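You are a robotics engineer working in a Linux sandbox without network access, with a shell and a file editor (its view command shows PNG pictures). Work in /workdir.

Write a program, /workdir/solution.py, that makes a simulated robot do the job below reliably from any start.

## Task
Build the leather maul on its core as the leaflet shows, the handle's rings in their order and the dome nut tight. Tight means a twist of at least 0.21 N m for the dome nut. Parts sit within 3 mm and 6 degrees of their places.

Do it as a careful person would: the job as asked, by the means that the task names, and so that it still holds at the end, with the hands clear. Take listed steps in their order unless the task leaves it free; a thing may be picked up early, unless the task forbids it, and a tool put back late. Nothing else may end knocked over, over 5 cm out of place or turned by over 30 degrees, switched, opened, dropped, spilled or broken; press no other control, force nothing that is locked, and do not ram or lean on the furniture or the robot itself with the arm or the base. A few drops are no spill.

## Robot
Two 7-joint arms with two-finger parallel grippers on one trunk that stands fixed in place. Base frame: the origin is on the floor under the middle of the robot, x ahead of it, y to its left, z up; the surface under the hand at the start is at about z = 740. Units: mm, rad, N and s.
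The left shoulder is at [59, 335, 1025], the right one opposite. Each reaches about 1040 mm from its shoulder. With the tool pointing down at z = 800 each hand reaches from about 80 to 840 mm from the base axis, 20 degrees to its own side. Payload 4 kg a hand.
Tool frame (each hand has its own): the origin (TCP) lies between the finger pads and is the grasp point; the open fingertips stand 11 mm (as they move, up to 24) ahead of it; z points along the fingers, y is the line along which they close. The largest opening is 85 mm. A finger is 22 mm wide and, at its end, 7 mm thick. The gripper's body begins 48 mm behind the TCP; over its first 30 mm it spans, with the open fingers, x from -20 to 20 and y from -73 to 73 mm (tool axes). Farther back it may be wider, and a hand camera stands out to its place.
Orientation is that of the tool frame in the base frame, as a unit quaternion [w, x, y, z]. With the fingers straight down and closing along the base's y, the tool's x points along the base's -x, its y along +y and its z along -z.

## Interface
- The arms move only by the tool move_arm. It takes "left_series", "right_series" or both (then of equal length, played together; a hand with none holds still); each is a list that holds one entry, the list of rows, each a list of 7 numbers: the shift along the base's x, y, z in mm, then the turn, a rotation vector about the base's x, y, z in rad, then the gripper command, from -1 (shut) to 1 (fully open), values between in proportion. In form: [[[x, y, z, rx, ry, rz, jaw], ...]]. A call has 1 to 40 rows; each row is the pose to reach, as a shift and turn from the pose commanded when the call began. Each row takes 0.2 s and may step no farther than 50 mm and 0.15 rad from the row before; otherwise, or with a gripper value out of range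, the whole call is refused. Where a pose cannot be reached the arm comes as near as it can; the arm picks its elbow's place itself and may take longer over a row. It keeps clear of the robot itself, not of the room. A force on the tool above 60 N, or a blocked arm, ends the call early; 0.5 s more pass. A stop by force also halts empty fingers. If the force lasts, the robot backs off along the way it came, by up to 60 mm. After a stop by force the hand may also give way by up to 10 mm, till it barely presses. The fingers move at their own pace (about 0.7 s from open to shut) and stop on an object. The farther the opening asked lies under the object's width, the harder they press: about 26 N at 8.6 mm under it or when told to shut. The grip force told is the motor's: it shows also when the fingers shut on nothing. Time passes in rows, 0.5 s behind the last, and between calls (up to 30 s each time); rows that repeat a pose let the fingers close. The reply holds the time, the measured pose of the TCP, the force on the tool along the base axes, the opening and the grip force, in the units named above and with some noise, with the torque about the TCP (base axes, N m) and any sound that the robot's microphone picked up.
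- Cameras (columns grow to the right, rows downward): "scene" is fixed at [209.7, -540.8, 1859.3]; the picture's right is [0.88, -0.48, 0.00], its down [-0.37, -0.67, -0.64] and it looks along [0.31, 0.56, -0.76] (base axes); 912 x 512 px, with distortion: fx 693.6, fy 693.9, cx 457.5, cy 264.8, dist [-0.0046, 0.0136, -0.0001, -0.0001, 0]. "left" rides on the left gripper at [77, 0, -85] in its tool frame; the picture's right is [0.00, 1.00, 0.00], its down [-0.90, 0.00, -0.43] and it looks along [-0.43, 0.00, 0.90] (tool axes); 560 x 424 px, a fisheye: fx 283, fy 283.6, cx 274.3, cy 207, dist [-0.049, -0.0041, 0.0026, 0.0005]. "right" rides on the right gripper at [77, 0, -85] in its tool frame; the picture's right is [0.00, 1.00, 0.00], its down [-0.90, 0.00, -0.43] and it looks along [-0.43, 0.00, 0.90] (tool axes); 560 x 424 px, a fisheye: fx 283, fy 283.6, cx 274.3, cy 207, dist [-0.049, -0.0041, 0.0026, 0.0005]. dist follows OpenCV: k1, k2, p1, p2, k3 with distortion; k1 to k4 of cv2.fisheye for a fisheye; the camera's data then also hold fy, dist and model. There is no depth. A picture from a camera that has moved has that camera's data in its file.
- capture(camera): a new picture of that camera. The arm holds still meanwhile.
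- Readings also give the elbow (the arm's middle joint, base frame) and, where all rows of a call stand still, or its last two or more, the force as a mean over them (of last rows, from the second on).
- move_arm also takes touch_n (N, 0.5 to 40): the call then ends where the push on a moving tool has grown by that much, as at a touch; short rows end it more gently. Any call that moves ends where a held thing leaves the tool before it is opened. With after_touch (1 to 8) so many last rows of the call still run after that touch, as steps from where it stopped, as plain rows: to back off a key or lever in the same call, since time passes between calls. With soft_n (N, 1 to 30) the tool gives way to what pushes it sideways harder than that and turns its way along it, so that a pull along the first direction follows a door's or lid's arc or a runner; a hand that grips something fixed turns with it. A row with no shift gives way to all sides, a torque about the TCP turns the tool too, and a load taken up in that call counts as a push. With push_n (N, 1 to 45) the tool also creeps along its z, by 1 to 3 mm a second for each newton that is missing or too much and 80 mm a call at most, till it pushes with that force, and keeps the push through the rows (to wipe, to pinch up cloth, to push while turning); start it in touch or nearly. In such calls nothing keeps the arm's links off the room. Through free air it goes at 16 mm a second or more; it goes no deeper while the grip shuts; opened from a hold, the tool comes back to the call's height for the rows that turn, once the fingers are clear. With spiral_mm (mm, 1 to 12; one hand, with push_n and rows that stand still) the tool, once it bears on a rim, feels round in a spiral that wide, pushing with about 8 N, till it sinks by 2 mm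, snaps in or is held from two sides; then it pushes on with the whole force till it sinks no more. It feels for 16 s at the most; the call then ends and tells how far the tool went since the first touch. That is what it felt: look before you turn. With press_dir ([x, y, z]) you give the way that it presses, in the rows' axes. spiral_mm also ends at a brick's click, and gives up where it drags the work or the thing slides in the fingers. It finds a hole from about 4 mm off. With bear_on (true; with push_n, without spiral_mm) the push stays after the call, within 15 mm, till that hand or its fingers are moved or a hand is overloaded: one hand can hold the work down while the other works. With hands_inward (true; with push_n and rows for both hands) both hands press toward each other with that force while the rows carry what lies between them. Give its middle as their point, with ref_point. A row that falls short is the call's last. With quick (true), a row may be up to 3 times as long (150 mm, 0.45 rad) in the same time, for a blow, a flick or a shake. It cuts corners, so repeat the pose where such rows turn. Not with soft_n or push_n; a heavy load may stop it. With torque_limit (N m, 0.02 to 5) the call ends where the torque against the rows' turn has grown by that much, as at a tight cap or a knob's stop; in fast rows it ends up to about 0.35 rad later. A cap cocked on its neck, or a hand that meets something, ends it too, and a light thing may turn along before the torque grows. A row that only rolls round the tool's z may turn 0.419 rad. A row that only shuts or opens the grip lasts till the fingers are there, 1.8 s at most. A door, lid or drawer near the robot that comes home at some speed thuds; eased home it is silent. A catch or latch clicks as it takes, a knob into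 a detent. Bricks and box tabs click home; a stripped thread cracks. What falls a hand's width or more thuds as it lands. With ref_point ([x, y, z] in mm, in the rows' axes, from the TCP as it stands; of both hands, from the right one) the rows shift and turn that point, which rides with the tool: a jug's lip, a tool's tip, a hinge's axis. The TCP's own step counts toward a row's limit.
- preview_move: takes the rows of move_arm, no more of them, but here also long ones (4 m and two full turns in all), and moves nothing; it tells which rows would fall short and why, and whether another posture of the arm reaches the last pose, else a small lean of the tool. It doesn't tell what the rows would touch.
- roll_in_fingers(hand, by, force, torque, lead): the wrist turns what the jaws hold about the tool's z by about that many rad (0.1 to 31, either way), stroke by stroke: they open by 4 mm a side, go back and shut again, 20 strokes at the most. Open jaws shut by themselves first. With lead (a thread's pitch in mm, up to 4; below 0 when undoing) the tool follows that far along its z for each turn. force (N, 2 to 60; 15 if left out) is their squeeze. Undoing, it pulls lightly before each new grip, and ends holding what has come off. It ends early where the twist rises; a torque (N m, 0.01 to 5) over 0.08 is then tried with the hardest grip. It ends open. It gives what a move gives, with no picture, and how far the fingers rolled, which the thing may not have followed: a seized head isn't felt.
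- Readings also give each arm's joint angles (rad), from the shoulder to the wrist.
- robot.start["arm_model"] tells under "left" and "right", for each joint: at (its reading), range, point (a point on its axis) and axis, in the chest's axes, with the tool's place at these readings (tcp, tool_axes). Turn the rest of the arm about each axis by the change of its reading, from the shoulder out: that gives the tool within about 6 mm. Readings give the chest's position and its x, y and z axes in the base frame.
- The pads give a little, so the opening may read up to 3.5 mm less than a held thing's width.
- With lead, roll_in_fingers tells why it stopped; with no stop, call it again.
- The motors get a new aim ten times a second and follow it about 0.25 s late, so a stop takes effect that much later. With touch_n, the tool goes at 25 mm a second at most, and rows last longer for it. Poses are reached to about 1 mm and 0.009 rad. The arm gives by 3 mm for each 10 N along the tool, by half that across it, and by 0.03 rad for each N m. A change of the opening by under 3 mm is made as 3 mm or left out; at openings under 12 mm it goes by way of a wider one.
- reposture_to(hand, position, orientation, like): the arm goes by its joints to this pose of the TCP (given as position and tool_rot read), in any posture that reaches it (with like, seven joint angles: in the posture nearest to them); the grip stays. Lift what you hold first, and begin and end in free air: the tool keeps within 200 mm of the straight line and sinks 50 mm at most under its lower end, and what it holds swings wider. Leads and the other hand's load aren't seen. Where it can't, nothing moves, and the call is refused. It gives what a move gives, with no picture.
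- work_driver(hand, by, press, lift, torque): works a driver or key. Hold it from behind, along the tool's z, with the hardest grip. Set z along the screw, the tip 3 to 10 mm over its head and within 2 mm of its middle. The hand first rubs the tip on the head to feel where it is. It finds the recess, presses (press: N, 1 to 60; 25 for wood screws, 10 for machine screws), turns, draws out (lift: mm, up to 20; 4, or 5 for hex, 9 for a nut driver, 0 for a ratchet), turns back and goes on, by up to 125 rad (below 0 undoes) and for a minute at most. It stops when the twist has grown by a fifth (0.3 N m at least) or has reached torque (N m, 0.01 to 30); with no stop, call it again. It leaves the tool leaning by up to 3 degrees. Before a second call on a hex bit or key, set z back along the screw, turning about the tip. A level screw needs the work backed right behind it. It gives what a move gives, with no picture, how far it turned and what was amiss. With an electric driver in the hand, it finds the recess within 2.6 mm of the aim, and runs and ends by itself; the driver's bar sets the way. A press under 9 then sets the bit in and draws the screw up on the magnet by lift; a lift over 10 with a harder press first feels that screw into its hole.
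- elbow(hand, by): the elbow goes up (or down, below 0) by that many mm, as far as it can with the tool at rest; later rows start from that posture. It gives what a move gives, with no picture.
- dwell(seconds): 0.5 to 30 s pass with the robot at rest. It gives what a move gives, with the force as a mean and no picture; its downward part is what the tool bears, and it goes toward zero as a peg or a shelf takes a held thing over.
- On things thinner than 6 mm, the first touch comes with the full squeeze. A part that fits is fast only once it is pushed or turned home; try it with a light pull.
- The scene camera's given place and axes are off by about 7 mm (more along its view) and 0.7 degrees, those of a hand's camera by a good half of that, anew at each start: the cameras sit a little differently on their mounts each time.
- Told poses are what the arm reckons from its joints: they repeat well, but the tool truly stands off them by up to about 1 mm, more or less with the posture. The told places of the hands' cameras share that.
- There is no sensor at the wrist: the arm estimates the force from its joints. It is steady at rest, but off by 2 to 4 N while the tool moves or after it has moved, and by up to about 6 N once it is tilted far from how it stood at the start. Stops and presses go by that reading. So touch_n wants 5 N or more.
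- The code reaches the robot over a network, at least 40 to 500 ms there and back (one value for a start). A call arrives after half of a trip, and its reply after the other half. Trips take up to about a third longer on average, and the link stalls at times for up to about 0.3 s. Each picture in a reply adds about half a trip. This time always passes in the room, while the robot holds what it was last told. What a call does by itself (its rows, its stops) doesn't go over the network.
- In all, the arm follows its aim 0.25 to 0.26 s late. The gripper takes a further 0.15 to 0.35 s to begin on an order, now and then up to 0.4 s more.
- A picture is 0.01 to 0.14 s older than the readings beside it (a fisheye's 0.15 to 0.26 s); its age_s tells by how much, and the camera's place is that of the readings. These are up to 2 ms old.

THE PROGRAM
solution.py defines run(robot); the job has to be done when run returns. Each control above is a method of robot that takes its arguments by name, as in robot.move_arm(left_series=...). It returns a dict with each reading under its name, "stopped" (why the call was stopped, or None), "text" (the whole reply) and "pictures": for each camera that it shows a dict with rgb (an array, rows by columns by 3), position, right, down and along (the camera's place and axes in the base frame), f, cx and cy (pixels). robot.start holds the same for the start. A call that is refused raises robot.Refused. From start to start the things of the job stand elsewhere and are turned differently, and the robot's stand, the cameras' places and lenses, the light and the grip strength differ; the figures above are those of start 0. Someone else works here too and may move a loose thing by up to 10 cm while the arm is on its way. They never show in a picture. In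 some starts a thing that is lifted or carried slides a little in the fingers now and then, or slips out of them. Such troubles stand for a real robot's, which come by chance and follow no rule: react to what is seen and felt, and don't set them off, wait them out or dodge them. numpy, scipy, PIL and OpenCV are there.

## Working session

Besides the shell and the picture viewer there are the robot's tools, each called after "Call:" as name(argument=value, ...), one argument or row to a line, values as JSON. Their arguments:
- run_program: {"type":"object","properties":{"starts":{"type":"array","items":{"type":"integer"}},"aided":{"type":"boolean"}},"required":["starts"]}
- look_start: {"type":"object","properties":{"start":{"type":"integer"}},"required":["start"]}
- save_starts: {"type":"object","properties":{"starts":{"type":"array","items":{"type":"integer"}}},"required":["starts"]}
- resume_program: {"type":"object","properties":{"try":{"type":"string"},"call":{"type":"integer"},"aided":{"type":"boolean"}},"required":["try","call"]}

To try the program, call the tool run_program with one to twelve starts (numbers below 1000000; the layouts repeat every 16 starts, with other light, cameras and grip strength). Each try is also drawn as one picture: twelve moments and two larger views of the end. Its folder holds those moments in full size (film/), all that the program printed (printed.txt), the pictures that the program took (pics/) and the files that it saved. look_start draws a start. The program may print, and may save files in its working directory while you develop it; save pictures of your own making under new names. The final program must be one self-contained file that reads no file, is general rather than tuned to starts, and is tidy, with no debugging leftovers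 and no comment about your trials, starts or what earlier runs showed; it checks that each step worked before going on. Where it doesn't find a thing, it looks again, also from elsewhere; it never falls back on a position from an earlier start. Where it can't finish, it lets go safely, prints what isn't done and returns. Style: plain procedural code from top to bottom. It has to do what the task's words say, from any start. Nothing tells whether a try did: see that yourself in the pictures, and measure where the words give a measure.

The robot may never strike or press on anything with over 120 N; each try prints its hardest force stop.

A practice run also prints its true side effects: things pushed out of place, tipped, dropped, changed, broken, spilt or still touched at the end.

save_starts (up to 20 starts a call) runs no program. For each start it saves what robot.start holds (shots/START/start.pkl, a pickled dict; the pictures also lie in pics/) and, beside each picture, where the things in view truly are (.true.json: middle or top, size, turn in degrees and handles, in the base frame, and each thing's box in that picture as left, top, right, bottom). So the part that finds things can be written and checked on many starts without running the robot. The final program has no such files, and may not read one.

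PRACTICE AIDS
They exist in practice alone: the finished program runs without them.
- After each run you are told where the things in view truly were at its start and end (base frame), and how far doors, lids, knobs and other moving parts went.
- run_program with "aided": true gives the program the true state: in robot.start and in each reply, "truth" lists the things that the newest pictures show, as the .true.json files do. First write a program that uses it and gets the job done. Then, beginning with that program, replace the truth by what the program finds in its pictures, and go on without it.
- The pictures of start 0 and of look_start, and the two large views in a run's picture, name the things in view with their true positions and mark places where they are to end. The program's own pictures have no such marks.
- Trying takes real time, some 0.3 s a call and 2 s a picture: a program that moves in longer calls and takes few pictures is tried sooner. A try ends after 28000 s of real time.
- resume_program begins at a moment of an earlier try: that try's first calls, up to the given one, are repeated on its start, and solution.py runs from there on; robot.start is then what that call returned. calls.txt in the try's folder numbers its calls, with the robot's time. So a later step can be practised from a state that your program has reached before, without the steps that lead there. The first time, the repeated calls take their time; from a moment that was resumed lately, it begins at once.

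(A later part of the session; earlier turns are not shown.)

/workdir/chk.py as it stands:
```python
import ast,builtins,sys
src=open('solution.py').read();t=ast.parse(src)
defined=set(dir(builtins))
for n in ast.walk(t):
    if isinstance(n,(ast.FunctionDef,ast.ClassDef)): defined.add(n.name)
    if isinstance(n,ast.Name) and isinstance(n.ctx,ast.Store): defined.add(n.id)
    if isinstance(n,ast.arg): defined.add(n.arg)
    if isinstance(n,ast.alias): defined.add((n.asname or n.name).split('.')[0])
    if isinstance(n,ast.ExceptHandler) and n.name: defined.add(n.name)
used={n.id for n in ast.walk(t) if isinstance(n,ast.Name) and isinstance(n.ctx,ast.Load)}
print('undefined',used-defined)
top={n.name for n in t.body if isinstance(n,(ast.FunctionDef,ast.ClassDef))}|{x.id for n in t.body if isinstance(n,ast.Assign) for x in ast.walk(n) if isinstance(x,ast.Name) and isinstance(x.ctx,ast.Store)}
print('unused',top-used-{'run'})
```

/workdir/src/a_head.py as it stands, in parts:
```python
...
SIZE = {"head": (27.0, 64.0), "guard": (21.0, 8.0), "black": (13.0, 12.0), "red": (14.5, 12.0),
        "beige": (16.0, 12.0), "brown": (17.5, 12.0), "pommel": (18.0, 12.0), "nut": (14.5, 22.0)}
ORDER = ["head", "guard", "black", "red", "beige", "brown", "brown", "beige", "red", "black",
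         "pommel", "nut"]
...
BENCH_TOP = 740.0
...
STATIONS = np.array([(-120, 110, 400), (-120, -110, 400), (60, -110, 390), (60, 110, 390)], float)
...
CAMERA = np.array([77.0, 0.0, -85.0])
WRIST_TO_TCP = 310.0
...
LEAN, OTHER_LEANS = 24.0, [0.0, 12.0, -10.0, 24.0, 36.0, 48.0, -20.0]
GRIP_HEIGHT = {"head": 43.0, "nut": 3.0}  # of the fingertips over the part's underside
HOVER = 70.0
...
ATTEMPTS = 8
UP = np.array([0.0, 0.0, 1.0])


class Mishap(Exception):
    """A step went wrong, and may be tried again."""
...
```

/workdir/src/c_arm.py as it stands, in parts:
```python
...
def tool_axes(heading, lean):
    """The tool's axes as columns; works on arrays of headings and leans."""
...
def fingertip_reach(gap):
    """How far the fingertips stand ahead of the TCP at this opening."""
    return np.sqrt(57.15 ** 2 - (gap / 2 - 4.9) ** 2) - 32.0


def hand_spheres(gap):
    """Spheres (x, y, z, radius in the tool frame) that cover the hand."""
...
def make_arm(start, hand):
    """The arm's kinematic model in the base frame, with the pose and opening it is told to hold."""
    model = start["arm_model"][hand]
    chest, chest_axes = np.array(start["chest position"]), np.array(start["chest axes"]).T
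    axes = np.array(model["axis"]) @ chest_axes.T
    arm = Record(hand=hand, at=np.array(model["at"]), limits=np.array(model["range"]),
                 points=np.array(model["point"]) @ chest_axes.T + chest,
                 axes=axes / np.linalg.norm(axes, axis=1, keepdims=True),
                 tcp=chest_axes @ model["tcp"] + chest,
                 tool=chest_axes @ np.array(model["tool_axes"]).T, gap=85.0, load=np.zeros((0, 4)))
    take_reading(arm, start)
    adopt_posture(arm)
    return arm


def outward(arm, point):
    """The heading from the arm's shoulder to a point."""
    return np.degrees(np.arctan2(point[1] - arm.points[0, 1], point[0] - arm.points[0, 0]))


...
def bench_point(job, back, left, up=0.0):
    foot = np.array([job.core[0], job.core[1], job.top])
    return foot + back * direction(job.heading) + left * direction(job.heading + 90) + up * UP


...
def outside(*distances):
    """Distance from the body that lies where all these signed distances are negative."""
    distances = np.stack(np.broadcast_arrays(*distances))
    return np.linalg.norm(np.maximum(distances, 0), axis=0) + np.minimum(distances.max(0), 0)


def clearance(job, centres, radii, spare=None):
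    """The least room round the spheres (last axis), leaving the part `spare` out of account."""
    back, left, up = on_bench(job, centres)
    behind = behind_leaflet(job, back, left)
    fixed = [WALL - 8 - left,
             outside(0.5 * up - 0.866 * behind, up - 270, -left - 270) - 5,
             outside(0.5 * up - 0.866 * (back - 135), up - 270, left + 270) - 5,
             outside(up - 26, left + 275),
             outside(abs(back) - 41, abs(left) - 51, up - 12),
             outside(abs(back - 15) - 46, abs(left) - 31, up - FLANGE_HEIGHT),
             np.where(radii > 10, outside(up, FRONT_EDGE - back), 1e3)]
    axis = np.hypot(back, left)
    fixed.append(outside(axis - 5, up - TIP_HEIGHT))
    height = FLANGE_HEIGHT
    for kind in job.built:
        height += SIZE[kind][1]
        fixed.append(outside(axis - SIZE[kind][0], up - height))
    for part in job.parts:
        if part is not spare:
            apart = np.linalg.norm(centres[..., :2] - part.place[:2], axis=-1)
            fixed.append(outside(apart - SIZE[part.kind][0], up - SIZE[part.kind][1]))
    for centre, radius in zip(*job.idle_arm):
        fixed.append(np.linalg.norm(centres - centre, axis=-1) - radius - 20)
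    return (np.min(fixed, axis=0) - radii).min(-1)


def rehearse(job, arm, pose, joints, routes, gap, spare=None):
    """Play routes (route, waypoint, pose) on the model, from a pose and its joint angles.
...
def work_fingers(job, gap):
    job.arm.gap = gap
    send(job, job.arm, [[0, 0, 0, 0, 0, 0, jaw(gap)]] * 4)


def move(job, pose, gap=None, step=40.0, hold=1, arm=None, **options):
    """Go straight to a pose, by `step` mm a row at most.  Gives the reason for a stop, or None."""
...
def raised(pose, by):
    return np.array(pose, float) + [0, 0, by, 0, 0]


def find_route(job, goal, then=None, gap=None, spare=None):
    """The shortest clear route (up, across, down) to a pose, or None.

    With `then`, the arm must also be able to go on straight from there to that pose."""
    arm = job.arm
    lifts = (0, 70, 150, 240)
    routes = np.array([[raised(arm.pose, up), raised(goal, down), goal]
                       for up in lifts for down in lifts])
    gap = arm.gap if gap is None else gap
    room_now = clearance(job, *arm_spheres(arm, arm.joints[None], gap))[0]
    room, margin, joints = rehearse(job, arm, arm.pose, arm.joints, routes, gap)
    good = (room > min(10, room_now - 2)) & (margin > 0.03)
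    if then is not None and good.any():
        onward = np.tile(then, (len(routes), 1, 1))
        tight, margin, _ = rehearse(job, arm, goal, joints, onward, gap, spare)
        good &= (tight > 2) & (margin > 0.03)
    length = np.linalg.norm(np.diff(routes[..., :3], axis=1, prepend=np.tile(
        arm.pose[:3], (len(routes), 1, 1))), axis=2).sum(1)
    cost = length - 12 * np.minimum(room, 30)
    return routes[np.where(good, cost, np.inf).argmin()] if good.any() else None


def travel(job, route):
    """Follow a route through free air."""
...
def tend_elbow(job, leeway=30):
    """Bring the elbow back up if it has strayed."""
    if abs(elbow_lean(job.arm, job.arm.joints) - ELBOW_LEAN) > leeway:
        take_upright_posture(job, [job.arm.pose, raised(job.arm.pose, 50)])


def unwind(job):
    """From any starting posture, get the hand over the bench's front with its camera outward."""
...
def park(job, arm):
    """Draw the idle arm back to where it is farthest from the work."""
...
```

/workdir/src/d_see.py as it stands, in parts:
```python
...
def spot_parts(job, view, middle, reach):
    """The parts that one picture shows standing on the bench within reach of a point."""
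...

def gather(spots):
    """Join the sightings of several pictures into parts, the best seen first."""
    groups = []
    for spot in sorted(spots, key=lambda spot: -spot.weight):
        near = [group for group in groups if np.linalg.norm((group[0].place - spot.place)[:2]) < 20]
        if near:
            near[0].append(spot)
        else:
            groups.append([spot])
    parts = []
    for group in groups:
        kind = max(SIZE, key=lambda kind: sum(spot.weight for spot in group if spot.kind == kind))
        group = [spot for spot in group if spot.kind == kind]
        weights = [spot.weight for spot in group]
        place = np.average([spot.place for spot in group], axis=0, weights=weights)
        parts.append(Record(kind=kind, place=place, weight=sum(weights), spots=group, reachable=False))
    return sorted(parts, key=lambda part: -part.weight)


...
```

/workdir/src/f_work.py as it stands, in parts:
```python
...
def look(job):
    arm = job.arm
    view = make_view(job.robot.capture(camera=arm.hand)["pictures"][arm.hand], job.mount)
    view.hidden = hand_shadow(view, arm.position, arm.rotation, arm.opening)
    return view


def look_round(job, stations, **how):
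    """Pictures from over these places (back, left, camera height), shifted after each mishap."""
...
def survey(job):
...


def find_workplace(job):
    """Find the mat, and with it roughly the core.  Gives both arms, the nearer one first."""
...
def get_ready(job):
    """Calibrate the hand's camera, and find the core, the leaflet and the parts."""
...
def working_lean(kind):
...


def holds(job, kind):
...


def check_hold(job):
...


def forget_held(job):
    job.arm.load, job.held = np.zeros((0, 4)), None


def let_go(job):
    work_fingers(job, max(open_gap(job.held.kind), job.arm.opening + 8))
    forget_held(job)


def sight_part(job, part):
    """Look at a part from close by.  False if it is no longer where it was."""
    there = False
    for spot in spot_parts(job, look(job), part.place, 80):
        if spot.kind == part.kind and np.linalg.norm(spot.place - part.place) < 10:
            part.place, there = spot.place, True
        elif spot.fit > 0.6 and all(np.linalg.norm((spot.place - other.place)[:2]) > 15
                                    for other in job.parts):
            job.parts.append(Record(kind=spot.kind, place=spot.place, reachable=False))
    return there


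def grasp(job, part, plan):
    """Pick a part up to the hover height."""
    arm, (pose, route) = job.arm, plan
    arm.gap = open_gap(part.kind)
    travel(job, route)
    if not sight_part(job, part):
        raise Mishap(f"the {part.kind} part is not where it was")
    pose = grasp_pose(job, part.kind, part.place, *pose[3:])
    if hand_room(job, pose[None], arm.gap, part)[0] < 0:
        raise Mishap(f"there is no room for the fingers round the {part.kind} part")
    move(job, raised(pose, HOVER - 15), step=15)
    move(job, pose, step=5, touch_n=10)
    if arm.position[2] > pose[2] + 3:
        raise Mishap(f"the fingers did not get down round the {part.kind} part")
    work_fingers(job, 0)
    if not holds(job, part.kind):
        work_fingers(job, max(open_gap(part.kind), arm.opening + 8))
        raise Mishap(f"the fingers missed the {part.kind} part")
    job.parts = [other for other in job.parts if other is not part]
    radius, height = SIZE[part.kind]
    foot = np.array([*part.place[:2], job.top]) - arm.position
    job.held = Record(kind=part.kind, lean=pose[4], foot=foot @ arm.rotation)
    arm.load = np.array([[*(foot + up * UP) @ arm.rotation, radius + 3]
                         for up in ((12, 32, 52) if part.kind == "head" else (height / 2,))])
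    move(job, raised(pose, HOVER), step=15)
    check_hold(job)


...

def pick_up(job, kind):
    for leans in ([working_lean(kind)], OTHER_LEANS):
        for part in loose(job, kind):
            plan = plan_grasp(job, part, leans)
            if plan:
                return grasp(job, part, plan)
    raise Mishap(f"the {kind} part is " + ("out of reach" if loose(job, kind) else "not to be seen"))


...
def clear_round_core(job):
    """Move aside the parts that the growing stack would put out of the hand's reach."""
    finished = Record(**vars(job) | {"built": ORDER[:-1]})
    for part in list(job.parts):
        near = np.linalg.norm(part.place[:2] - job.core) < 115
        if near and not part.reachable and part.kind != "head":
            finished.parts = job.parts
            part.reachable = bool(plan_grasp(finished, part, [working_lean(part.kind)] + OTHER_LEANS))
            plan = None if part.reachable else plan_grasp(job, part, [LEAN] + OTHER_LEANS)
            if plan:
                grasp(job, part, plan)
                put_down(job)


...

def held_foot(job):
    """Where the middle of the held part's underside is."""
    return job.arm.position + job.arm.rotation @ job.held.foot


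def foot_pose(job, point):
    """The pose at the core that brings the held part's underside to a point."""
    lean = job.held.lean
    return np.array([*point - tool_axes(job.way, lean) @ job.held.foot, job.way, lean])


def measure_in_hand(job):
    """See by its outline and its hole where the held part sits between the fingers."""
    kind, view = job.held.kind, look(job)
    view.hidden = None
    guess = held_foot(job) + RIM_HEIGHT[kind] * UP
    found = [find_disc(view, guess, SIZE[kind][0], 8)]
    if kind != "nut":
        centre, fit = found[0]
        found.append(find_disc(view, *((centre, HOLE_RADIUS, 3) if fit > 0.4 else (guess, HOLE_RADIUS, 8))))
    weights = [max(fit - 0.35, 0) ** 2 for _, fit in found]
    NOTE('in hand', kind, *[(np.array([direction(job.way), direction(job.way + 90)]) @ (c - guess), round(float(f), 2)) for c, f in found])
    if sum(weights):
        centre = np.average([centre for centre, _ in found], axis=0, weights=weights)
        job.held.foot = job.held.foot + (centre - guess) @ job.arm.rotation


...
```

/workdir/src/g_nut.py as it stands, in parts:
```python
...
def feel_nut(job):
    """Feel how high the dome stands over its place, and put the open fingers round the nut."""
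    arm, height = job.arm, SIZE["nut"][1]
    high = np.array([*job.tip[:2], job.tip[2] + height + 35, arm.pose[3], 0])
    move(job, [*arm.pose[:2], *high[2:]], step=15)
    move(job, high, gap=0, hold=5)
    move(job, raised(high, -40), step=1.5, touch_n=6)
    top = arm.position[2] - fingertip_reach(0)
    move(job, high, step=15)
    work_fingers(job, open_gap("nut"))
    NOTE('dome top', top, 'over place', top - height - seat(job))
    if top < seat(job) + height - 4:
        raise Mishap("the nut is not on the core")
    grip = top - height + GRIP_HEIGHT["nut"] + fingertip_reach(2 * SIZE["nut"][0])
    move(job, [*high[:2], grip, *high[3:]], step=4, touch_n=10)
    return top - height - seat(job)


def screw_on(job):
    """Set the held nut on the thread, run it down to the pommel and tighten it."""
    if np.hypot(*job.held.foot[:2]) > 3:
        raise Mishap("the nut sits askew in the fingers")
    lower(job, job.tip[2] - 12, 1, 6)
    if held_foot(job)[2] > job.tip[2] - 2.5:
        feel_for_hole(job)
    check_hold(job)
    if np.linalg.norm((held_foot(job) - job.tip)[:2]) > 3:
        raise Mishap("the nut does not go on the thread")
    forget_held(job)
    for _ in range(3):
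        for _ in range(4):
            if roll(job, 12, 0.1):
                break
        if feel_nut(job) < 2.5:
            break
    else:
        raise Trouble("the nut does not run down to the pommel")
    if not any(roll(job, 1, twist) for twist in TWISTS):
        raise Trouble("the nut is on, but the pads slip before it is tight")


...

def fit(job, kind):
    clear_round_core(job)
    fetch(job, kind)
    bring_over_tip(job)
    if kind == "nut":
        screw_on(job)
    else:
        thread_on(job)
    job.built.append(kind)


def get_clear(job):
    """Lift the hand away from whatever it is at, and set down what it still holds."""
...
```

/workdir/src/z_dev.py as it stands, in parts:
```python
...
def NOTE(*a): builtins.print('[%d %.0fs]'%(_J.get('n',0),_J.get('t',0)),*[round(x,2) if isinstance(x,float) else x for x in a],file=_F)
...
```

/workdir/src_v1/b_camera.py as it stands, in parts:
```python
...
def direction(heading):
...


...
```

View /workdir/v/a.png

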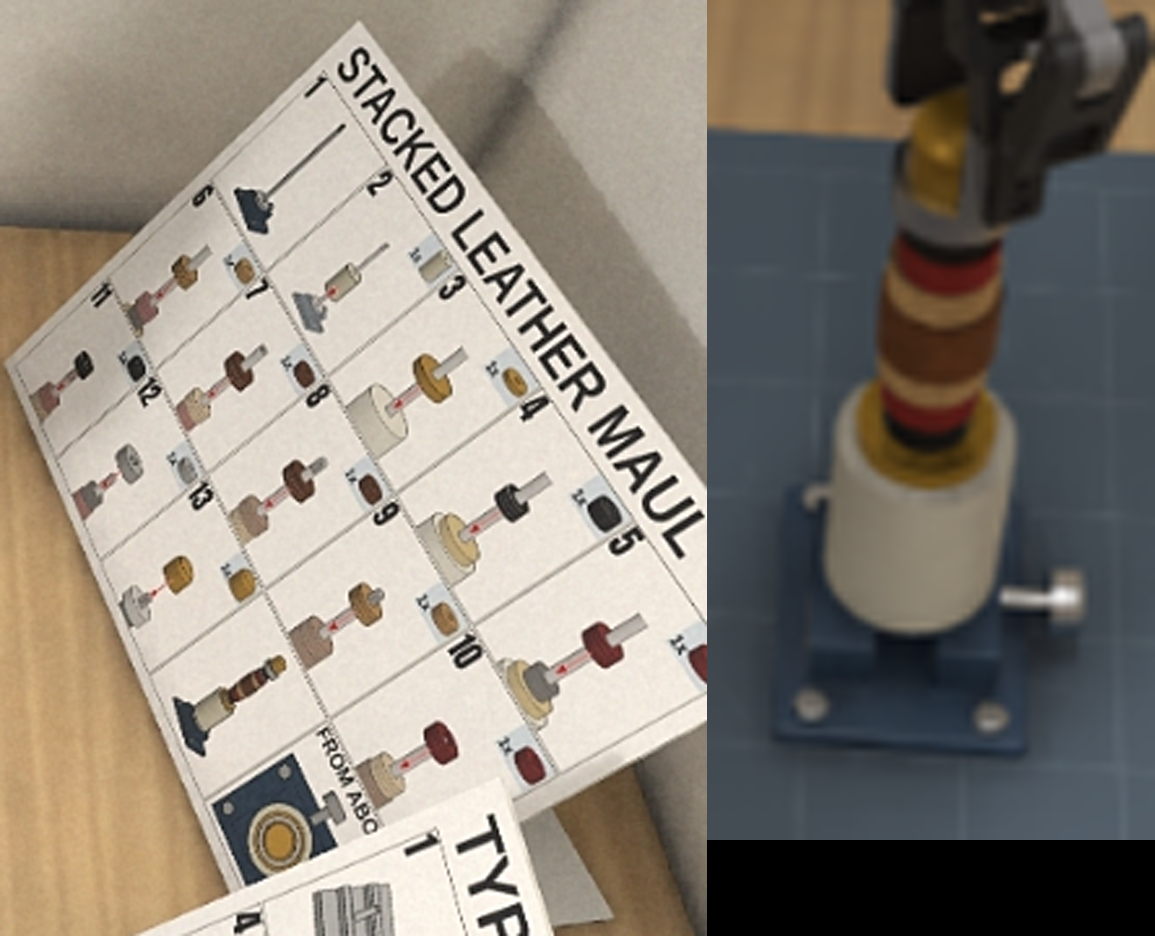

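```bash
cd /workdir && cat > src/e_plan.py <<'EOF'


# ---------------------------------------------------------------- planning a grasp

def open_gap(kind):
    return 2 * SIZE[kind][0] + 16


def grip_on(part, heading, lean):
    """A part's middle and axis in the tool frame, when it is taken with this heading and lean."""
    radius, height = SIZE[part.kind]
    axes, reach = tool_axes(0, lean), fingertip_reach(2 * radius)
    if part.axis[2] > 0.5:
        # The pads' lower corners close just behind the part's widest place.
        side = -1 if lean < 0 else 1
        ahead = side * np.interp(abs(lean), [0, LEAN, 50], [11, 3.5, 3])
        over = height / 2 - GRIP_HEIGHT.get(part.kind, 1.0)
        middle = [-11 * side, 0, reach] + np.array([ahead, 0, over]) @ axes
    else:
        middle = np.array([0, 0, reach - radius / 2])
    axis = np.round([part.axis @ direction(heading), 0, part.axis[2]]) @ axes
    return Record(kind=part.kind, lean=lean, middle=middle, axis=axis)


def rest_pose(job, grip, place, heading, lean):
    """The pose in which a gripped part, or else the fingertips, just reach the bench at a place."""
    radius, height = SIZE[grip.kind]
    axes = tool_axes(heading, lean)
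    middle, upright = axes @ grip.middle, min(abs(axes[2] @ grip.axis), 1)
    under_part = height / 2 * upright + radius * np.sqrt(1 - upright ** 2) - middle[2]
    under_fingers = abs(axes[2]) @ [11, 0, fingertip_reach(2 * radius)] + 1
    return np.array([*(place - middle)[:2], job.top + max(under_part, under_fingers), heading, lean])


def grasp_pose(job, part, heading, lean):
    return rest_pose(job, grip_on(part, heading, lean), part.place, heading, lean)


def hand_room(job, poses, gap, spare=None):
    """The least room round the hand on the last stretch down to each of the poses."""
    hand = hand_spheres(gap)
    centres = poses[:, None, :3] + hand[:, :3] @ tool_axes(poses[:, 3], poses[:, 4]).transpose(0, 2, 1)
    return np.min([clearance(job, centres + up * UP, hand[:, 3], spare)
                   for up in np.linspace(0, HOVER, 7)], axis=0)


def plan_reach(job, poses, part):
    """The best of these poses at a part, and the route to the hover over it; or None."""
    arm, gap = job.arm, open_gap(part.kind)
    room = hand_room(job, poses, gap, part)
    wrists = poses[:, :3] - WRIST_TO_TCP * tool_axes(poses[:, 3], poses[:, 4])[..., 2]
    span = np.linalg.norm(wrists - arm.points[1], axis=1)
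    stretch = np.maximum(abs(span - 560) - 100, 0)
    liked = outward(arm, part.place) + 20 + 50 * np.sin(2 * job.mishaps)
    merit = np.minimum(room, 14) - abs(poses[:, 3] - liked) / 20 - stretch / 8
    for index in np.argsort(-merit):
        if room[index] > 2 and 365 < span[index] < 735:
            route = find_route(job, raised(poses[index], HOVER), poses[index], gap, part)
            if route is not None:
                return poses[index], route
    return None


def headings_at(job, part):
    """The headings with which a part can be taken: any, or along its axis if it lies on its side."""
    way = outward(job.arm, part.place)
    if abs(part.axis[2]) > 0.5:
        return way + np.arange(-160, 161, 10)
    along = np.degrees(np.arctan2(part.axis[1], part.axis[0]))
    return way + (along + np.array([0, 180, -10, 170, 10, 190]) - way + 180) % 360 - 180


def plan_grasp(job, part, leans):
    """A grasp with the first of these leans that allows one, or None."""
    for lean in leans:
        poses = [grasp_pose(job, part, heading, lean) for heading in headings_at(job, part)]
        plan = plan_reach(job, np.array(poses), part)
        if plan:
            return plan
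    return None


def righting_lean(grip):
    """The lean in which to set down a part that was taken tipped over, or None if none will do."""
    flat = SIZE[grip.kind][1] < SIZE[grip.kind][0]
    for lean in (min(grip.lean + 90, 55), max(grip.lean - 90, -35)):
        rising = tool_axes(0, lean)[2] @ grip.axis > min(tool_axes(0, grip.lean)[2] @ grip.axis, 0)
        if abs(lean - grip.lean) >= (45 if flat else 65) and (rising or grip.kind != "nut"):
            return lean
    return None


def plan_righting(job, part):
    """A grasp of a tipped part from which the wrist can stand it up, or None."""
    for lean in (0, -10, -20, 10, 30, -30, 40, 50):
        poses = [grasp_pose(job, part, heading, lean) for heading in headings_at(job, part)
                 if righting_lean(grip_on(part, heading, lean)) is not None]
        plan = plan_reach(job, np.array(poses), part) if poses else None
        if plan:
            return plan
    return None


def go_and_look(job, point, height, turns=(20, 50, -10, 80, -40, 110, -70), lean=LEAN):
    """Bring the camera over a point, with the first of these turns that can be had."""
    for turn in turns:
        heading = outward(job.arm, point) + turn
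        camera = np.array([*point[:2], job.top + height])
        route = find_route(job, np.array([*camera - tool_axes(heading, lean) @ CAMERA, heading, lean]))
        if route is not None:
            travel(job, route)
            return True
    return False
EOF
python - <<'EOF'
p='/workdir/src/c_arm.py';s=open(p).read()
s=s.replace('''        tight, margin, _ = rehearse(job, arm, goal, joints, onward, gap, spare)''','''        unladen = Record(**vars(arm) | {"load": NO_LOAD})
        tight, margin, _ = rehearse(job, unladen, goal, joints, onward, gap, spare)''')
s=s.replace("gap=85.0, load=np.zeros((0, 4)))","gap=85.0, load=NO_LOAD)")
s=s.replace('''            apart = np.linalg.norm(centres[..., :2] - part.place[:2], axis=-1)
            fixed.append(outside(apart - SIZE[part.kind][0], up - SIZE[part.kind][1]))
''','''            radius, height = SIZE[part.kind]
            if part.axis[2] < 0.5:
                radius, height = np.hypot(radius, height / 2), 2 * radius
            apart = np.linalg.norm(centres[..., :2] - part.place[:2], axis=-1)
            fixed.append(outside(apart - radius, up - height))
''')
open(p,'w').write(s)
p='/workdir/src/a_head.py';s=open(p).read()
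s=s.replace("UP = np.array([0.0, 0.0, 1.0])\n","UP = np.array([0.0, 0.0, 1.0])\nNO_LOAD = np.zeros((0, 4))\n")
open(p,'w').write(s)
p='/workdir/src/d_see.py';s=open(p).read()
s=s.replace("parts.append(Record(kind=kind, place=place, weight=sum(weights), spots=group, reachable=False))","parts.append(make_part(kind, place, weight=sum(weights), spots=group))")
s=s.replace('''def gather(spots):''','''def make_part(kind, place, axis=UP, **more):
    """A loose part; `reachable` tells that the finished stack would not be in the hand's way."""
    return Record(kind=kind, place=place, axis=axis, reachable=False, **more)


def gather(spots):''')
open(p,'w').write(s)

p='/workdir/src/f_work.py';s=open(p).read()
old=s[s.index("def forget_held("):s.index("def pick_up(")]
new='''def forget_held(job):
    job.arm.load, job.held = NO_LOAD, None


def let_go(job):
    work_fingers(job, max(open_gap(job.held.kind), job.arm.opening + 8))
    forget_held(job)


def sight_part(job, part):
    """Look at a part from close by.  False if it is no longer where it was."""
    view, there = look(job), False
    if part.axis[2] < 0.5:
        return sight_tipped(job, part, view)
    for spot in spot_parts(job, view, part.place, 80):
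        if spot.kind == part.kind and np.linalg.norm((spot.place - part.place)[:2]) < 10:
            part.place, there = spot.place, True
        elif spot.fit > 0.6 and all(np.linalg.norm((spot.place - other.place)[:2]) > 15
                                    for other in job.parts):
            job.parts.append(make_part(spot.kind, spot.place))
    return there


def grasp(job, part, plan):
    """Pick a part up to the hover height."""
    arm, (pose, route) = job.arm, plan
    arm.gap = open_gap(part.kind)
    travel(job, route)
    if not sight_part(job, part):
        raise Mishap(f"the {part.kind} part is not where it was")
    grip = grip_on(part, *pose[3:])
    pose = rest_pose(job, grip, part.place, *pose[3:])
    if hand_room(job, pose[None], arm.gap, part)[0] < 0:
        raise Mishap(f"there is no room for the fingers round the {part.kind} part")
    move(job, raised(pose, HOVER - 15), step=15)
    move(job, pose, step=5, touch_n=10)
    if arm.position[2] > pose[2] + 3:
        raise Mishap(f"the fingers did not get down round the {part.kind} part")
    work_fingers(job, 0)
    if not holds(job, part.kind):
        work_fingers(job, max(open_gap(part.kind), arm.opening + 8))
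        raise Mishap(f"the fingers missed the {part.kind} part")
    grip.middle = grip.middle + (pose[2] - arm.position[2]) * arm.rotation[2]
    radius, height = SIZE[part.kind]
    arm.load = np.array([[*grip.middle + along * height * grip.axis, radius + 3]
                         for along in (-0.3, 0, 0.3)])
    job.parts, job.held = [other for other in job.parts if other is not part], grip
    move(job, raised(pose, HOVER), step=15)
    check_hold(job)


def free_place(job, lean):
    """Where to set the held part down so that the hand can take it again as it needs to."""
    kind = job.held.kind
    places = np.array([bench_point(job, back, left) for back in range(-180, 120, 30)
                       for left in range(-180, 181, 30) if np.hypot(back, left) > 115])
    room = [min([np.linalg.norm((place - part.place)[:2]) for part in job.parts] + [90])
            for place in places]
    reach = np.linalg.norm((places - job.arm.points[0])[:, :2], axis=1)
    way = np.linalg.norm((places - job.arm.position)[:, :2], axis=1)
    for index in np.argsort(abs(reach - 560) / 5 + way / 20 - room)[:20]:
        part = make_part(kind, places[index])
        poses = [rest_pose(job, job.held, part.place, heading, lean)
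                 for heading in headings_at(job, part)]
        plan = plan_reach(job, np.array(poses), part)
        if plan and plan_grasp(job, part, [working_lean(kind)]):
            return part, plan
    raise Mishap("there is no free place on the mat")


def put_down(job, lean=None):
    """Set the held part on a free place of the mat."""
    part, (pose, route) = free_place(job, job.held.lean if lean is None else lean)
    travel(job, route)
    move(job, raised(pose, 25), step=10, touch_n=10)
    move(job, raised(pose, -1), step=3, touch_n=7)
    still_held = job.arm.opening > 5
    let_go(job)
    move(job, raised(pose, HOVER), step=15)
    if not still_held:
        raise Mishap(f"the {part.kind} part has slipped")
    part.reachable = True
    job.parts.append(part)


def stand_up_tipped(job):
    """Stand up the parts that have tipped over, a quarter turn at a time."""
    for _ in range(4):
        plans = ((part, plan_righting(job, part)) for part in job.parts if part.axis[2] < 0.5)
        part, plan = next(((part, plan) for part, plan in plans if plan), (None, None))
        if not plan:
            return
        grasp(job, part, plan)
        put_down(job, righting_lean(job.held))
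        survey(job)


'''
s=s.replace(old,new)
s=s.replace('''            plan = plan_grasp(job, part, leans)
            if plan:
                return grasp''','''            plan = part.axis[2] > 0.5 and plan_grasp(job, part, leans)
            if plan:
                return grasp''')
s=s.replace('''        if near and not part.reachable and part.kind != "head":''','''        if near and part.axis[2] > 0.5 and not part.reachable and part.kind != "head":''')
old=s[s.index("def held_foot("):s.index("def measure_in_hand(")]
new='''def held_foot(job):
    """Where the middle of the held part's underside is."""
    return job.arm.position + job.arm.rotation @ job.held.middle - SIZE[job.held.kind][1] / 2 * UP


def foot_pose(job, point):
    """The pose at the core that brings the held part's underside to a point."""
    grip = job.held
    middle = point + SIZE[grip.kind][1] / 2 * UP
    return np.array([*middle - tool_axes(job.way, grip.lean) @ grip.middle, job.way, grip.lean])


'''
s=s.replace(old,new)
s=s.replace("job.held.foot = job.held.foot + (centre - guess) @ job.arm.rotation","job.held.middle = job.held.middle + (centre - guess) @ job.arm.rotation")
open(p,'w').write(s)
p='/workdir/src/g_nut.py';s=open(p).read()
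s=s.replace("if np.hypot(*job.held.foot[:2]) > 3:","if abs(job.held.middle[0]) > 4:")
s=s.replace('''    high = np.array([*job.tip[:2], job.tip[2] + height + 35, arm.pose[3], 0])
    move(job, [*arm.pose[:2], *high[2:]], step=15)
    move(job, high, gap=0, hold=5)
''','''    high = np.array([*arm.pose[:2], job.tip[2] + height + 35, arm.pose[3], 0])
    move(job, high, step=15)
    work_fingers(job, 0)
''')
s=s.replace('''def fit(job, kind):
''','''def fit(job, kind):
    stand_up_tipped(job)
''')
open(p,'w').write(s)
EOF
cat > exp/e6.py <<'EOF'
KEYS={'maul head':'head','guard':'guard','black l':'black','red l':'red','beige l':'beige','brown l':'brown','pommel':'pommel','dome':'nut'}
def kind_of(name): return next((v for k,v in KEYS.items() if k in name),None)
def sight_tipped(job,part,view): return True
def tip_over(job,part,wood=False):
    plan=plan_grasp(job,part,[-32,-25,58])
    if not plan: NOTE('no plan',part.kind);return
    grasp(job,part,plan)
    lean=job.held.lean+90 if job.held.lean<0 else job.held.lean-90
    lean=min(lean,60)
    if wood:
        for pl in wood:
            p=make_part(part.kind,bench_point(job,*pl))
            if min([np.linalg.norm((p.place-q.place)[:2]) for q in job.parts]+[99])<55: continue
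            plan=plan_reach(job,np.array([rest_pose(job,job.held,p.place,h,lean) for h in headings_at(job,p)]),p)
            if plan:
                pose,route=plan;travel(job,route);move(job,raised(pose,25),step=10);move(job,raised(pose,-1),step=3,touch_n=7);let_go(job);move(job,raised(pose,HOVER),step=15);job.parts.append(p);break
    if job.held: put_down(job,lean)
    h=job.arm.pose[3];job.parts[-1].axis=direction(h if lean>0 else h+180) if part.axis[2]>.5 else -UP
def _run(robot):
    job = Record(robot=robot, arm=None, idle_arm=([], []), mount=np.zeros(6), top=BENCH_TOP,
                 leaflet=(170.0, 0.0), tip=None, parts=[], built=[], held=None, mishaps=0)
    job.arm, idle = find_workplace(job);park(job, idle);unwind(job);get_ready(job)
    wood=[(160,l) for l in (0,-70,70,-140,140)]+[(b,250) for b in (100,30,-40)]+[(b,-240) for b in (100,30,-40)]
    rng=np.random.default_rng(int(job.mat_colour.sum()*100))
    seen=set()
    for part in sorted(job.parts,key=lambda p:ORDER.index(p.kind)):
        try:
            onwood=(part.kind in seen) or (ORDER.count(part.kind)==1 and rng.random()<0.3);seen.add(part.kind)
            tip_over(job,part,[wood[i] for i in rng.permutation(len(wood))] if onwood else None);tend_elbow(job)
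        except Mishap as m:
            NOTE('MISHAP',m)
            try: get_clear(job)
            except Mishap as m: NOTE('MISHAP2',m);let_go(job)
    job.arm.gap=85
    for k in range(2):
        job.mishaps=k+1;look_round(job,STATIONS)
    T={}
    for e in LOG[-8:]:
        for t in e['truth']:
            if kind_of(t['name']): T[(t['name'],*np.round(np.array(t['centre'])/8))]=t
    job.parts=[make_part(kind_of(t['name']),np.array(t['centre']),direction(0) if 45<t['tilt']<135 else UP) for t in T.values()]
    for t in T.values():
        NOTE('TRUE',t)
        if t['tilt']>20:
            job.arm.gap=open_gap(kind_of(t['name']))
            try:
                if go_and_look(job,np.array(t['centre'])+rng.normal(0,6,3),200,lean=0 if rng.random()<.3 else LEAN): look(job)
            except Mishap as m: NOTE('MISHAP',m)
EOF
sh exp.sh e6; python chk.py
```

```text
undefined set()
unused {'show', 'revive', '_'}
```

Call:
run_program(
  starts=[20,23,25,29],
  aided=true,
)

```text
start 20: the program ran to its end; ended at 303 s after 130 calls; force stops 0; side effects: none; picture: runs/020_start20/film.png
truly, at the start (base frame, mm): nylon maul head middle [478.0, 129.0, 772.0], turned -109.0 degrees; brass guard middle [698.0, 149.0, 744.0], turned 12.0 degrees; black leather ring middle [589.0, -47.0, 746.0], turned -12.0 degrees; red leather ring middle [692.0, 305.0, 746.0], turned -128.0 degrees; beige leather ring middle [696.0, -55.0, 746.0], turned -131.0 degrees; brown leather ring middle [588.0, 324.0, 746.0], turned -111.0 degrees; brown leather ring middle [429.0, -56.0, 746.0], turned -132.0 degrees; beige leather ring middle [371.0, 197.0, 746.0], turned -126.0 degrees; red leather ring middle [564.0, 37.0, 746.0], turned -4.0 degrees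; black leather ring middle [450.0, 285.0, 746.0], turned 63.0 degrees; steel pommel middle [710.0, 71.0, 746.0], turned -110.0 degrees; dome nut middle [442.0, 15.0, 751.0], turned 59.0 degrees; brass k type middle [438.0, -120.0, 751.0], turned -90.0 degrees; brass i type middle [438.0, -175.0, 751.0], turned -90.0 degrees; brass r type middle [518.0, -120.0, 751.0], turned -90.0 degrees; brass w type middle [598.0, -120.0, 751.0], turned -90.0 degrees
truly, at the end (base frame, mm): nylon maul head middle [478.0, 129.0, 772.0], turned -109.0 degrees; brass guard middle [747.0, 302.0, 761.0], turned -72.0 degrees; black leather ring middle [748.0, 237.0, 753.0], turned -27.0 degrees; red leather ring middle [692.0, 305.0, 746.0], turned -128.0 degrees; beige leather ring middle [748.0, -3.0, 746.0], turned -121.0 degrees; brown leather ring middle [588.0, 324.0, 746.0], turned -111.0 degrees; brown leather ring middle [429.0, -56.0, 746.0], turned -132.0 degrees; beige leather ring middle [371.0, 197.0, 746.0], turned -126.0 degrees; red leather ring middle [564.0, 37.0, 746.0], turned -4.0 degrees; black leather ring middle [450.0, 285.0, 746.0], turned 63.0 degrees; steel pommel middle [710.0, 71.0, 746.0], turned -110.0 degrees; dome nut middle [442.0, 15.0, 751.0], turned 59.0 degrees; maul leaflet middle [916.0, 160.0, 873.0], turned -77.0 degrees; brass w type middle [598.0, -120.0, 751.0], turned -90.0 degrees; brass r type middle [518.0, -120.0, 751.0], turned -90.0 degrees; collar middle [403.0, -628.0, 748.0], turned 110.0 degrees

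start 23: the program ran to its end; ended at 426 s after 192 calls; force stops 0; side effects: none; picture: runs/020_start23/film.png
truly, at the start (base frame, mm): nylon maul head middle [836.0, 184.0, 772.0], turned -142.0 degrees; brass guard middle [587.0, 284.0, 744.0], turned -79.0 degrees; black leather ring middle [477.0, 72.0, 746.0], turned -172.0 degrees; red leather ring middle [741.0, 145.0, 746.0], turned -125.0 degrees; beige leather ring middle [704.0, 327.0, 746.0], turned 153.0 degrees; brown leather ring middle [545.0, 95.0, 746.0], turned -92.0 degrees; brown leather ring middle [700.0, 391.0, 746.0], turned 109.0 degrees; beige leather ring middle [773.0, 298.0, 746.0], turned -7.0 degrees; red leather ring middle [491.0, 248.0, 746.0], turned -117.0 degrees; black leather ring middle [533.0, 167.0, 746.0], turned 28.0 degrees; steel pommel middle [538.0, 0.0, 746.0], turned -166.0 degrees; dome nut middle [694.0, 78.0, 751.0], turned 62.0 degrees; brass k type middle [538.0, -70.0, 751.0], turned -90.0 degrees; brass i type middle [538.0, -125.0, 751.0], turned -90.0 degrees; brass r type middle [618.0, -70.0, 751.0], turned -90.0 degrees; end stop middle [538.0, -218.0, 747.0], turned -90.0 degrees
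truly, at the end (base frame, mm): nylon maul head middle [596.0, 399.0, 767.0], turned -173.0 degrees; brass guard middle [596.0, 309.0, 760.0], turned -32.0 degrees; black leather ring middle [845.0, 83.0, 753.0], turned -68.0 degrees; red leather ring middle [633.0, 41.0, 755.0], turned 3.0 degrees; beige leather ring middle [704.0, 327.0, 746.0], turned 153.0 degrees; brown leather ring middle [566.0, 100.0, 757.0], turned -54.0 degrees; brown leather ring middle [838.0, 147.0, 758.0], turned 27.0 degrees; beige leather ring middle [773.0, 298.0, 746.0], turned -7.0 degrees; red leather ring middle [844.0, 359.0, 755.0], turned -27.0 degrees; black leather ring middle [573.0, 233.0, 746.0], turned 20.0 degrees; steel pommel middle [506.0, 40.0, 758.0], turned 117.0 degrees; dome nut middle [694.0, 78.0, 751.0], turned 62.0 degrees; brass k type middle [538.0, -70.0, 751.0], turned -90.0 degrees; brass r type middle [618.0, -70.0, 751.0], turned -90.0 degrees; brass i type middle [538.0, -125.0, 751.0], turned -90.0 degrees; brass w type middle [698.0, -70.0, 751.0], turned -90.0 degrees

start 25: the program ran to its end; ended at 529 s after 243 calls; force stops 0; side effects: none; picture: runs/020_start25/film.png
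truly, at the start (base frame, mm): nylon maul head middle [579.0, 400.0, 772.0], turned 153.0 degrees; brass guard middle [679.0, 101.0, 744.0], turned 94.0 degrees; black leather ring middle [414.0, 362.0, 746.0], turned -21.0 degrees; red leather ring middle [353.0, 164.0, 746.0], turned 122.0 degrees; beige leather ring middle [595.0, 45.0, 746.0], turned 43.0 degrees; brown leather ring middle [489.0, 378.0, 746.0], turned 78.0 degrees; brown leather ring middle [514.0, 127.0, 746.0], turned -119.0 degrees; beige leather ring middle [463.0, 202.0, 746.0], turned 134.0 degrees; red leather ring middle [376.0, 220.0, 746.0], turned -104.0 degrees; black leather ring middle [652.0, 211.0, 746.0], turned -32.0 degrees; steel pommel middle [438.0, 16.0, 746.0], turned 104.0 degrees; dome nut middle [422.0, 129.0, 751.0], turned -111.0 degrees; brass k type middle [388.0, -70.0, 751.0], turned -90.0 degrees; brass r type middle [468.0, -70.0, 751.0], turned -90.0 degrees; brass i type middle [388.0, -125.0, 751.0], turned -90.0 degrees; brass w type middle [548.0, -70.0, 751.0], turned -90.0 degrees
truly, at the end (base frame, mm): nylon maul head middle [579.0, 400.0, 772.0], turned 153.0 degrees; brass guard middle [700.0, 74.0, 761.0], turned -52.0 degrees; black leather ring middle [639.0, -14.0, 753.0], turned -111.0 degrees; red leather ring middle [697.0, 358.0, 755.0], turned -177.0 degrees; beige leather ring middle [694.0, 289.0, 756.0], turned -14.0 degrees; brown leather ring middle [694.0, 222.0, 758.0], turned 120.0 degrees; brown leather ring middle [569.0, 94.0, 758.0], turned -55.0 degrees; beige leather ring middle [506.0, 39.0, 756.0], turned -63.0 degrees; red leather ring middle [626.0, 338.0, 755.0], turned -179.0 degrees; black leather ring middle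 [628.0, 126.0, 753.0], turned -40.0 degrees; steel pommel middle [417.0, 37.0, 758.0], turned 121.0 degrees; dome nut middle [508.0, 340.0, 754.0], turned -19.0 degrees; brass k type middle [388.0, -70.0, 751.0], turned -90.0 degrees; brass r type middle [468.0, -70.0, 751.0], turned -90.0 degrees; brass i type middle [388.0, -125.0, 751.0], turned -90.0 degrees; brass w type middle [548.0, -70.0, 751.0], turned -90.0 degrees
truly, parts that move: order box right front ear turns from 90 (shut) to 0 (open) degrees: -0 at the start, -0 to -0 on the way, -0 at the end

start 29: the program ran to its end; ended at 460 s after 227 calls; force stops 0; side effects: none; picture: runs/020_start29/film.png
truly, at the start (base frame, mm): nylon maul head middle [710.0, 422.0, 772.0], turned 179.0 degrees; brass guard middle [653.0, 45.0, 744.0], turned -121.0 degrees; black leather ring middle [605.0, 116.0, 746.0], turned -147.0 degrees; red leather ring middle [659.0, 346.0, 746.0], turned 5.0 degrees; beige leather ring middle [574.0, 352.0, 746.0], turned -156.0 degrees; brown leather ring middle [414.0, 25.0, 746.0], turned -59.0 degrees; brown leather ring middle [743.0, 349.0, 746.0], turned -48.0 degrees; beige leather ring middle [537.0, 423.0, 746.0], turned -53.0 degrees; red leather ring middle [517.0, 275.0, 746.0], turned -146.0 degrees; black leather ring middle [531.0, 163.0, 746.0], turned -136.0 degrees; steel pommel middle [444.0, 150.0, 746.0], turned 179.0 degrees; dome nut middle [516.0, 220.0, 751.0], turned 174.0 degrees; brass k type middle [488.0, -70.0, 751.0], turned -90.0 degrees; brass i type middle [488.0, -125.0, 751.0], turned -90.0 degrees; brass r type middle [568.0, -70.0, 751.0], turned -90.0 degrees; end stop middle [488.0, -218.0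, 747.0], turned -90.0 degrees
truly, at the end (base frame, mm): nylon maul head middle [710.0, 422.0, 772.0], turned 179.0 degrees; brass guard middle [735.0, -23.0, 761.0], turned -137.0 degrees; black leather ring middle [548.0, 73.0, 753.0], turned 133.0 degrees; red leather ring middle [799.0, 221.0, 755.0], turned 122.0 degrees; beige leather ring middle [606.0, 372.0, 756.0], turned -25.0 degrees; brown leather ring middle [802.0, 149.0, 758.0], turned -54.0 degrees; brown leather ring middle [636.0, 104.0, 758.0], turned 128.0 degrees; beige leather ring middle [669.0, -18.0, 755.0], turned 171.0 degrees; red leather ring middle [517.0, 275.0, 746.0], turned -146.0 degrees; black leather ring middle [598.0, 471.0, 753.0], turned -25.0 degrees; steel pommel middle [461.0, 39.0, 758.0], turned 114.0 degrees; dome nut middle [516.0, 220.0, 751.0], turned 174.0 degrees; brass k type middle [488.0, -70.0, 751.0], turned -90.0 degrees; brass i type middle [488.0, -125.0, 751.0], turned -90.0 degrees; brass r type middle [568.0, -70.0, 751.0], turned -90.0 degrees; brass w type middle [648.0, -70.0, 751.0], turned -90.0 degrees
```

```bash
cd /workdir; for d in runs/020_*; do echo "== $d"; cat $d/printed.txt | tail -5; grep -E 'MISHAP|END|REFUSED|SOUND|no plan' $d/dbg.txt | cut -c1-150; grep TRUE $d/dbg.txt | sed -e "s/.*'name': '//; s/', 'centre'//; s/'size[^]]*], //; s/, 'foot.*//" | tr '\n' ';'; echo; done
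```

```text
== runs/020_start20
[38 80s] MISHAP the head part is not where it was
[54 120s] no plan black
[69 163s] MISHAP the red part is not where it was
[75 184s] MISHAP the red part is not where it was
[80 195s] MISHAP the beige part is not where it was
[90 216s] MISHAP the fingers missed the beige part
[94 225s] MISHAP the brown part is not where it was
[95 228s] no plan brown
[98 246s] MISHAP the pommel part is not where it was
[102 256s] MISHAP the nut part is not where it was
[130 302s] END built 0 mishaps 2 wall (47, 8) real s 276
nylon maul head: [478.0, 129.0, 772.0], 'yaw': -109.0, 'tilt': 0;brass guard: [747.0, 302.0, 761.0], 'yaw': -72.0, 'tilt': 90;black leather ring: [748.0, 237.0, 753.0], 'yaw': -27.0, 'tilt': 90;red leather ring: [692.0, 305.0, 746.0], 'yaw': -128.0, 'tilt': 0;beige leather ring: [748.0, -3.0, 746.0], 'yaw': -121.0, 'tilt': 0;brown leather ring: [588.0, 324.0, 746.0], 'yaw': -111.0, 'tilt': 0;brown leather ring: [429.0, -56.0, 746.0], 'yaw': -132.0, 'tilt': 0;beige leather ring: [371.0, 197.0, 746.0], 'yaw': -126.0, 'tilt': 0;red leather ring: [564.0, 37.0, 746.0], 'yaw': -4.0, 'tilt': 0;black leather ring: [450.0, 285.0, 746.0], 'yaw': 63.0, 'tilt': 0;steel pommel: [710.0, 71.0, 746.0], 'yaw': -110.0, 'tilt': 0;dome nut: [442.0, 15.0, 751.0], 'yaw': 59.0, 'tilt': 0;
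== runs/020_start23
[69 150s] MISHAP the fingers missed the black part
[110 246s] no plan beige
[114 261s] MISHAP the beige part is not where it was
[157 364s] MISHAP the arm did not get through (out of reach)
[192 425s] END built 0 mishaps 2 wall (20, 141) real s 378
nylon maul head: [596.0, 399.0, 767.0], 'yaw': -173.0, 'tilt': 90;brass guard: [596.0, 309.0, 760.0], 'yaw': -32.0, 'tilt': 90;black leather ring: [845.0, 83.0, 753.0], 'yaw': -68.0, 'tilt': 90;red leather ring: [633.0, 41.0, 755.0], 'yaw': 3.0, 'tilt': 90;beige leather ring: [704.0, 327.0, 746.0], 'yaw': 153.0, 'tilt': 0;brown leather ring: [566.0, 100.0, 757.0], 'yaw': -54.0, 'tilt': 90;brown leather ring: [838.0, 147.0, 758.0], 'yaw': 27.0, 'tilt': 90;beige leather ring: [773.0, 298.0, 746.0], 'yaw': -7.0, 'tilt': 0;red leather ring: [844.0, 359.0, 755.0], 'yaw': -27.0, 'tilt': 90;black leather ring: [573.0, 233.0, 746.0], 'yaw': 20.0, 'tilt': 0;steel pommel: [506.0, 40.0, 758.0], 'yaw': 117.0, 'tilt': 90;dome nut: [694.0, 78.0, 751.0], 'yaw': 62.0, 'tilt': 0;
== runs/020_start25
[38 81s] MISHAP the head part is not where it was
[243 528s] END built 0 mishaps 2 wall (19, 65) real s 458
nylon maul head: [579.0, 400.0, 772.0], 'yaw': 153.0, 'tilt': 0;brass guard: [700.0, 74.0, 761.0], 'yaw': -52.0, 'tilt': 90;black leather ring: [639.0, -14.0, 753.0], 'yaw': -111.0, 'tilt': 90;red leather ring: [697.0, 358.0, 755.0], 'yaw': -177.0, 'tilt': 90;beige leather ring: [694.0, 289.0, 756.0], 'yaw': -14.0, 'tilt': 90;brown leather ring: [694.0, 222.0, 758.0], 'yaw': 120.0, 'tilt': 90;brown leather ring: [569.0, 94.0, 758.0], 'yaw': -55.0, 'tilt': 90;beige leather ring: [506.0, 39.0, 756.0], 'yaw': -63.0, 'tilt': 90;red leather ring: [626.0, 338.0, 755.0], 'yaw': -179.0, 'tilt': 90;black leather ring: [628.0, 126.0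, 753.0], 'yaw': -40.0, 'tilt': 90;steel pommel: [417.0, 37.0, 758.0], 'yaw': 121.0, 'tilt': 90;dome nut: [508.0, 340.0, 754.0], 'yaw': -19.0, 'tilt': 89;
== runs/020_start29
[35 66s] MISHAP the head part is not where it was
[87 182s] MISHAP the red part is not where it was
[175 384s] MISHAP the nut part is not where it was
[227 460s] END built 0 mishaps 2 wall (14, 50) real s 410
nylon maul head: [710.0, 422.0, 772.0], 'yaw': 179.0, 'tilt': 0;brass guard: [735.0, -23.0, 761.0], 'yaw': -137.0, 'tilt': 90;black leather ring: [548.0, 73.0, 753.0], 'yaw': 133.0, 'tilt': 90;red leather ring: [799.0, 221.0, 755.0], 'yaw': 122.0, 'tilt': 90;beige leather ring: [606.0, 372.0, 756.0], 'yaw': -25.0, 'tilt': 90;brown leather ring: [802.0, 149.0, 758.0], 'yaw': -54.0, 'tilt': 90;brown leather ring: [636.0, 104.0, 758.0], 'yaw': 128.0, 'tilt': 90;beige leather ring: [669.0, -18.0, 755.0], 'yaw': 171.0, 'tilt': 90;red leather ring: [517.0, 275.0, 746.0], 'yaw': -146.0, 'tilt': 0;black leather ring: [598.0, 471.0, 753.0], 'yaw': -25.0, 'tilt': 90;steel pommel: [461.0, 39.0, 758.0], 'yaw': 114.0, 'tilt': 90;dome nut: [516.0, 220.0, 751.0], 'yaw': 174.0, 'tilt': 0;
```

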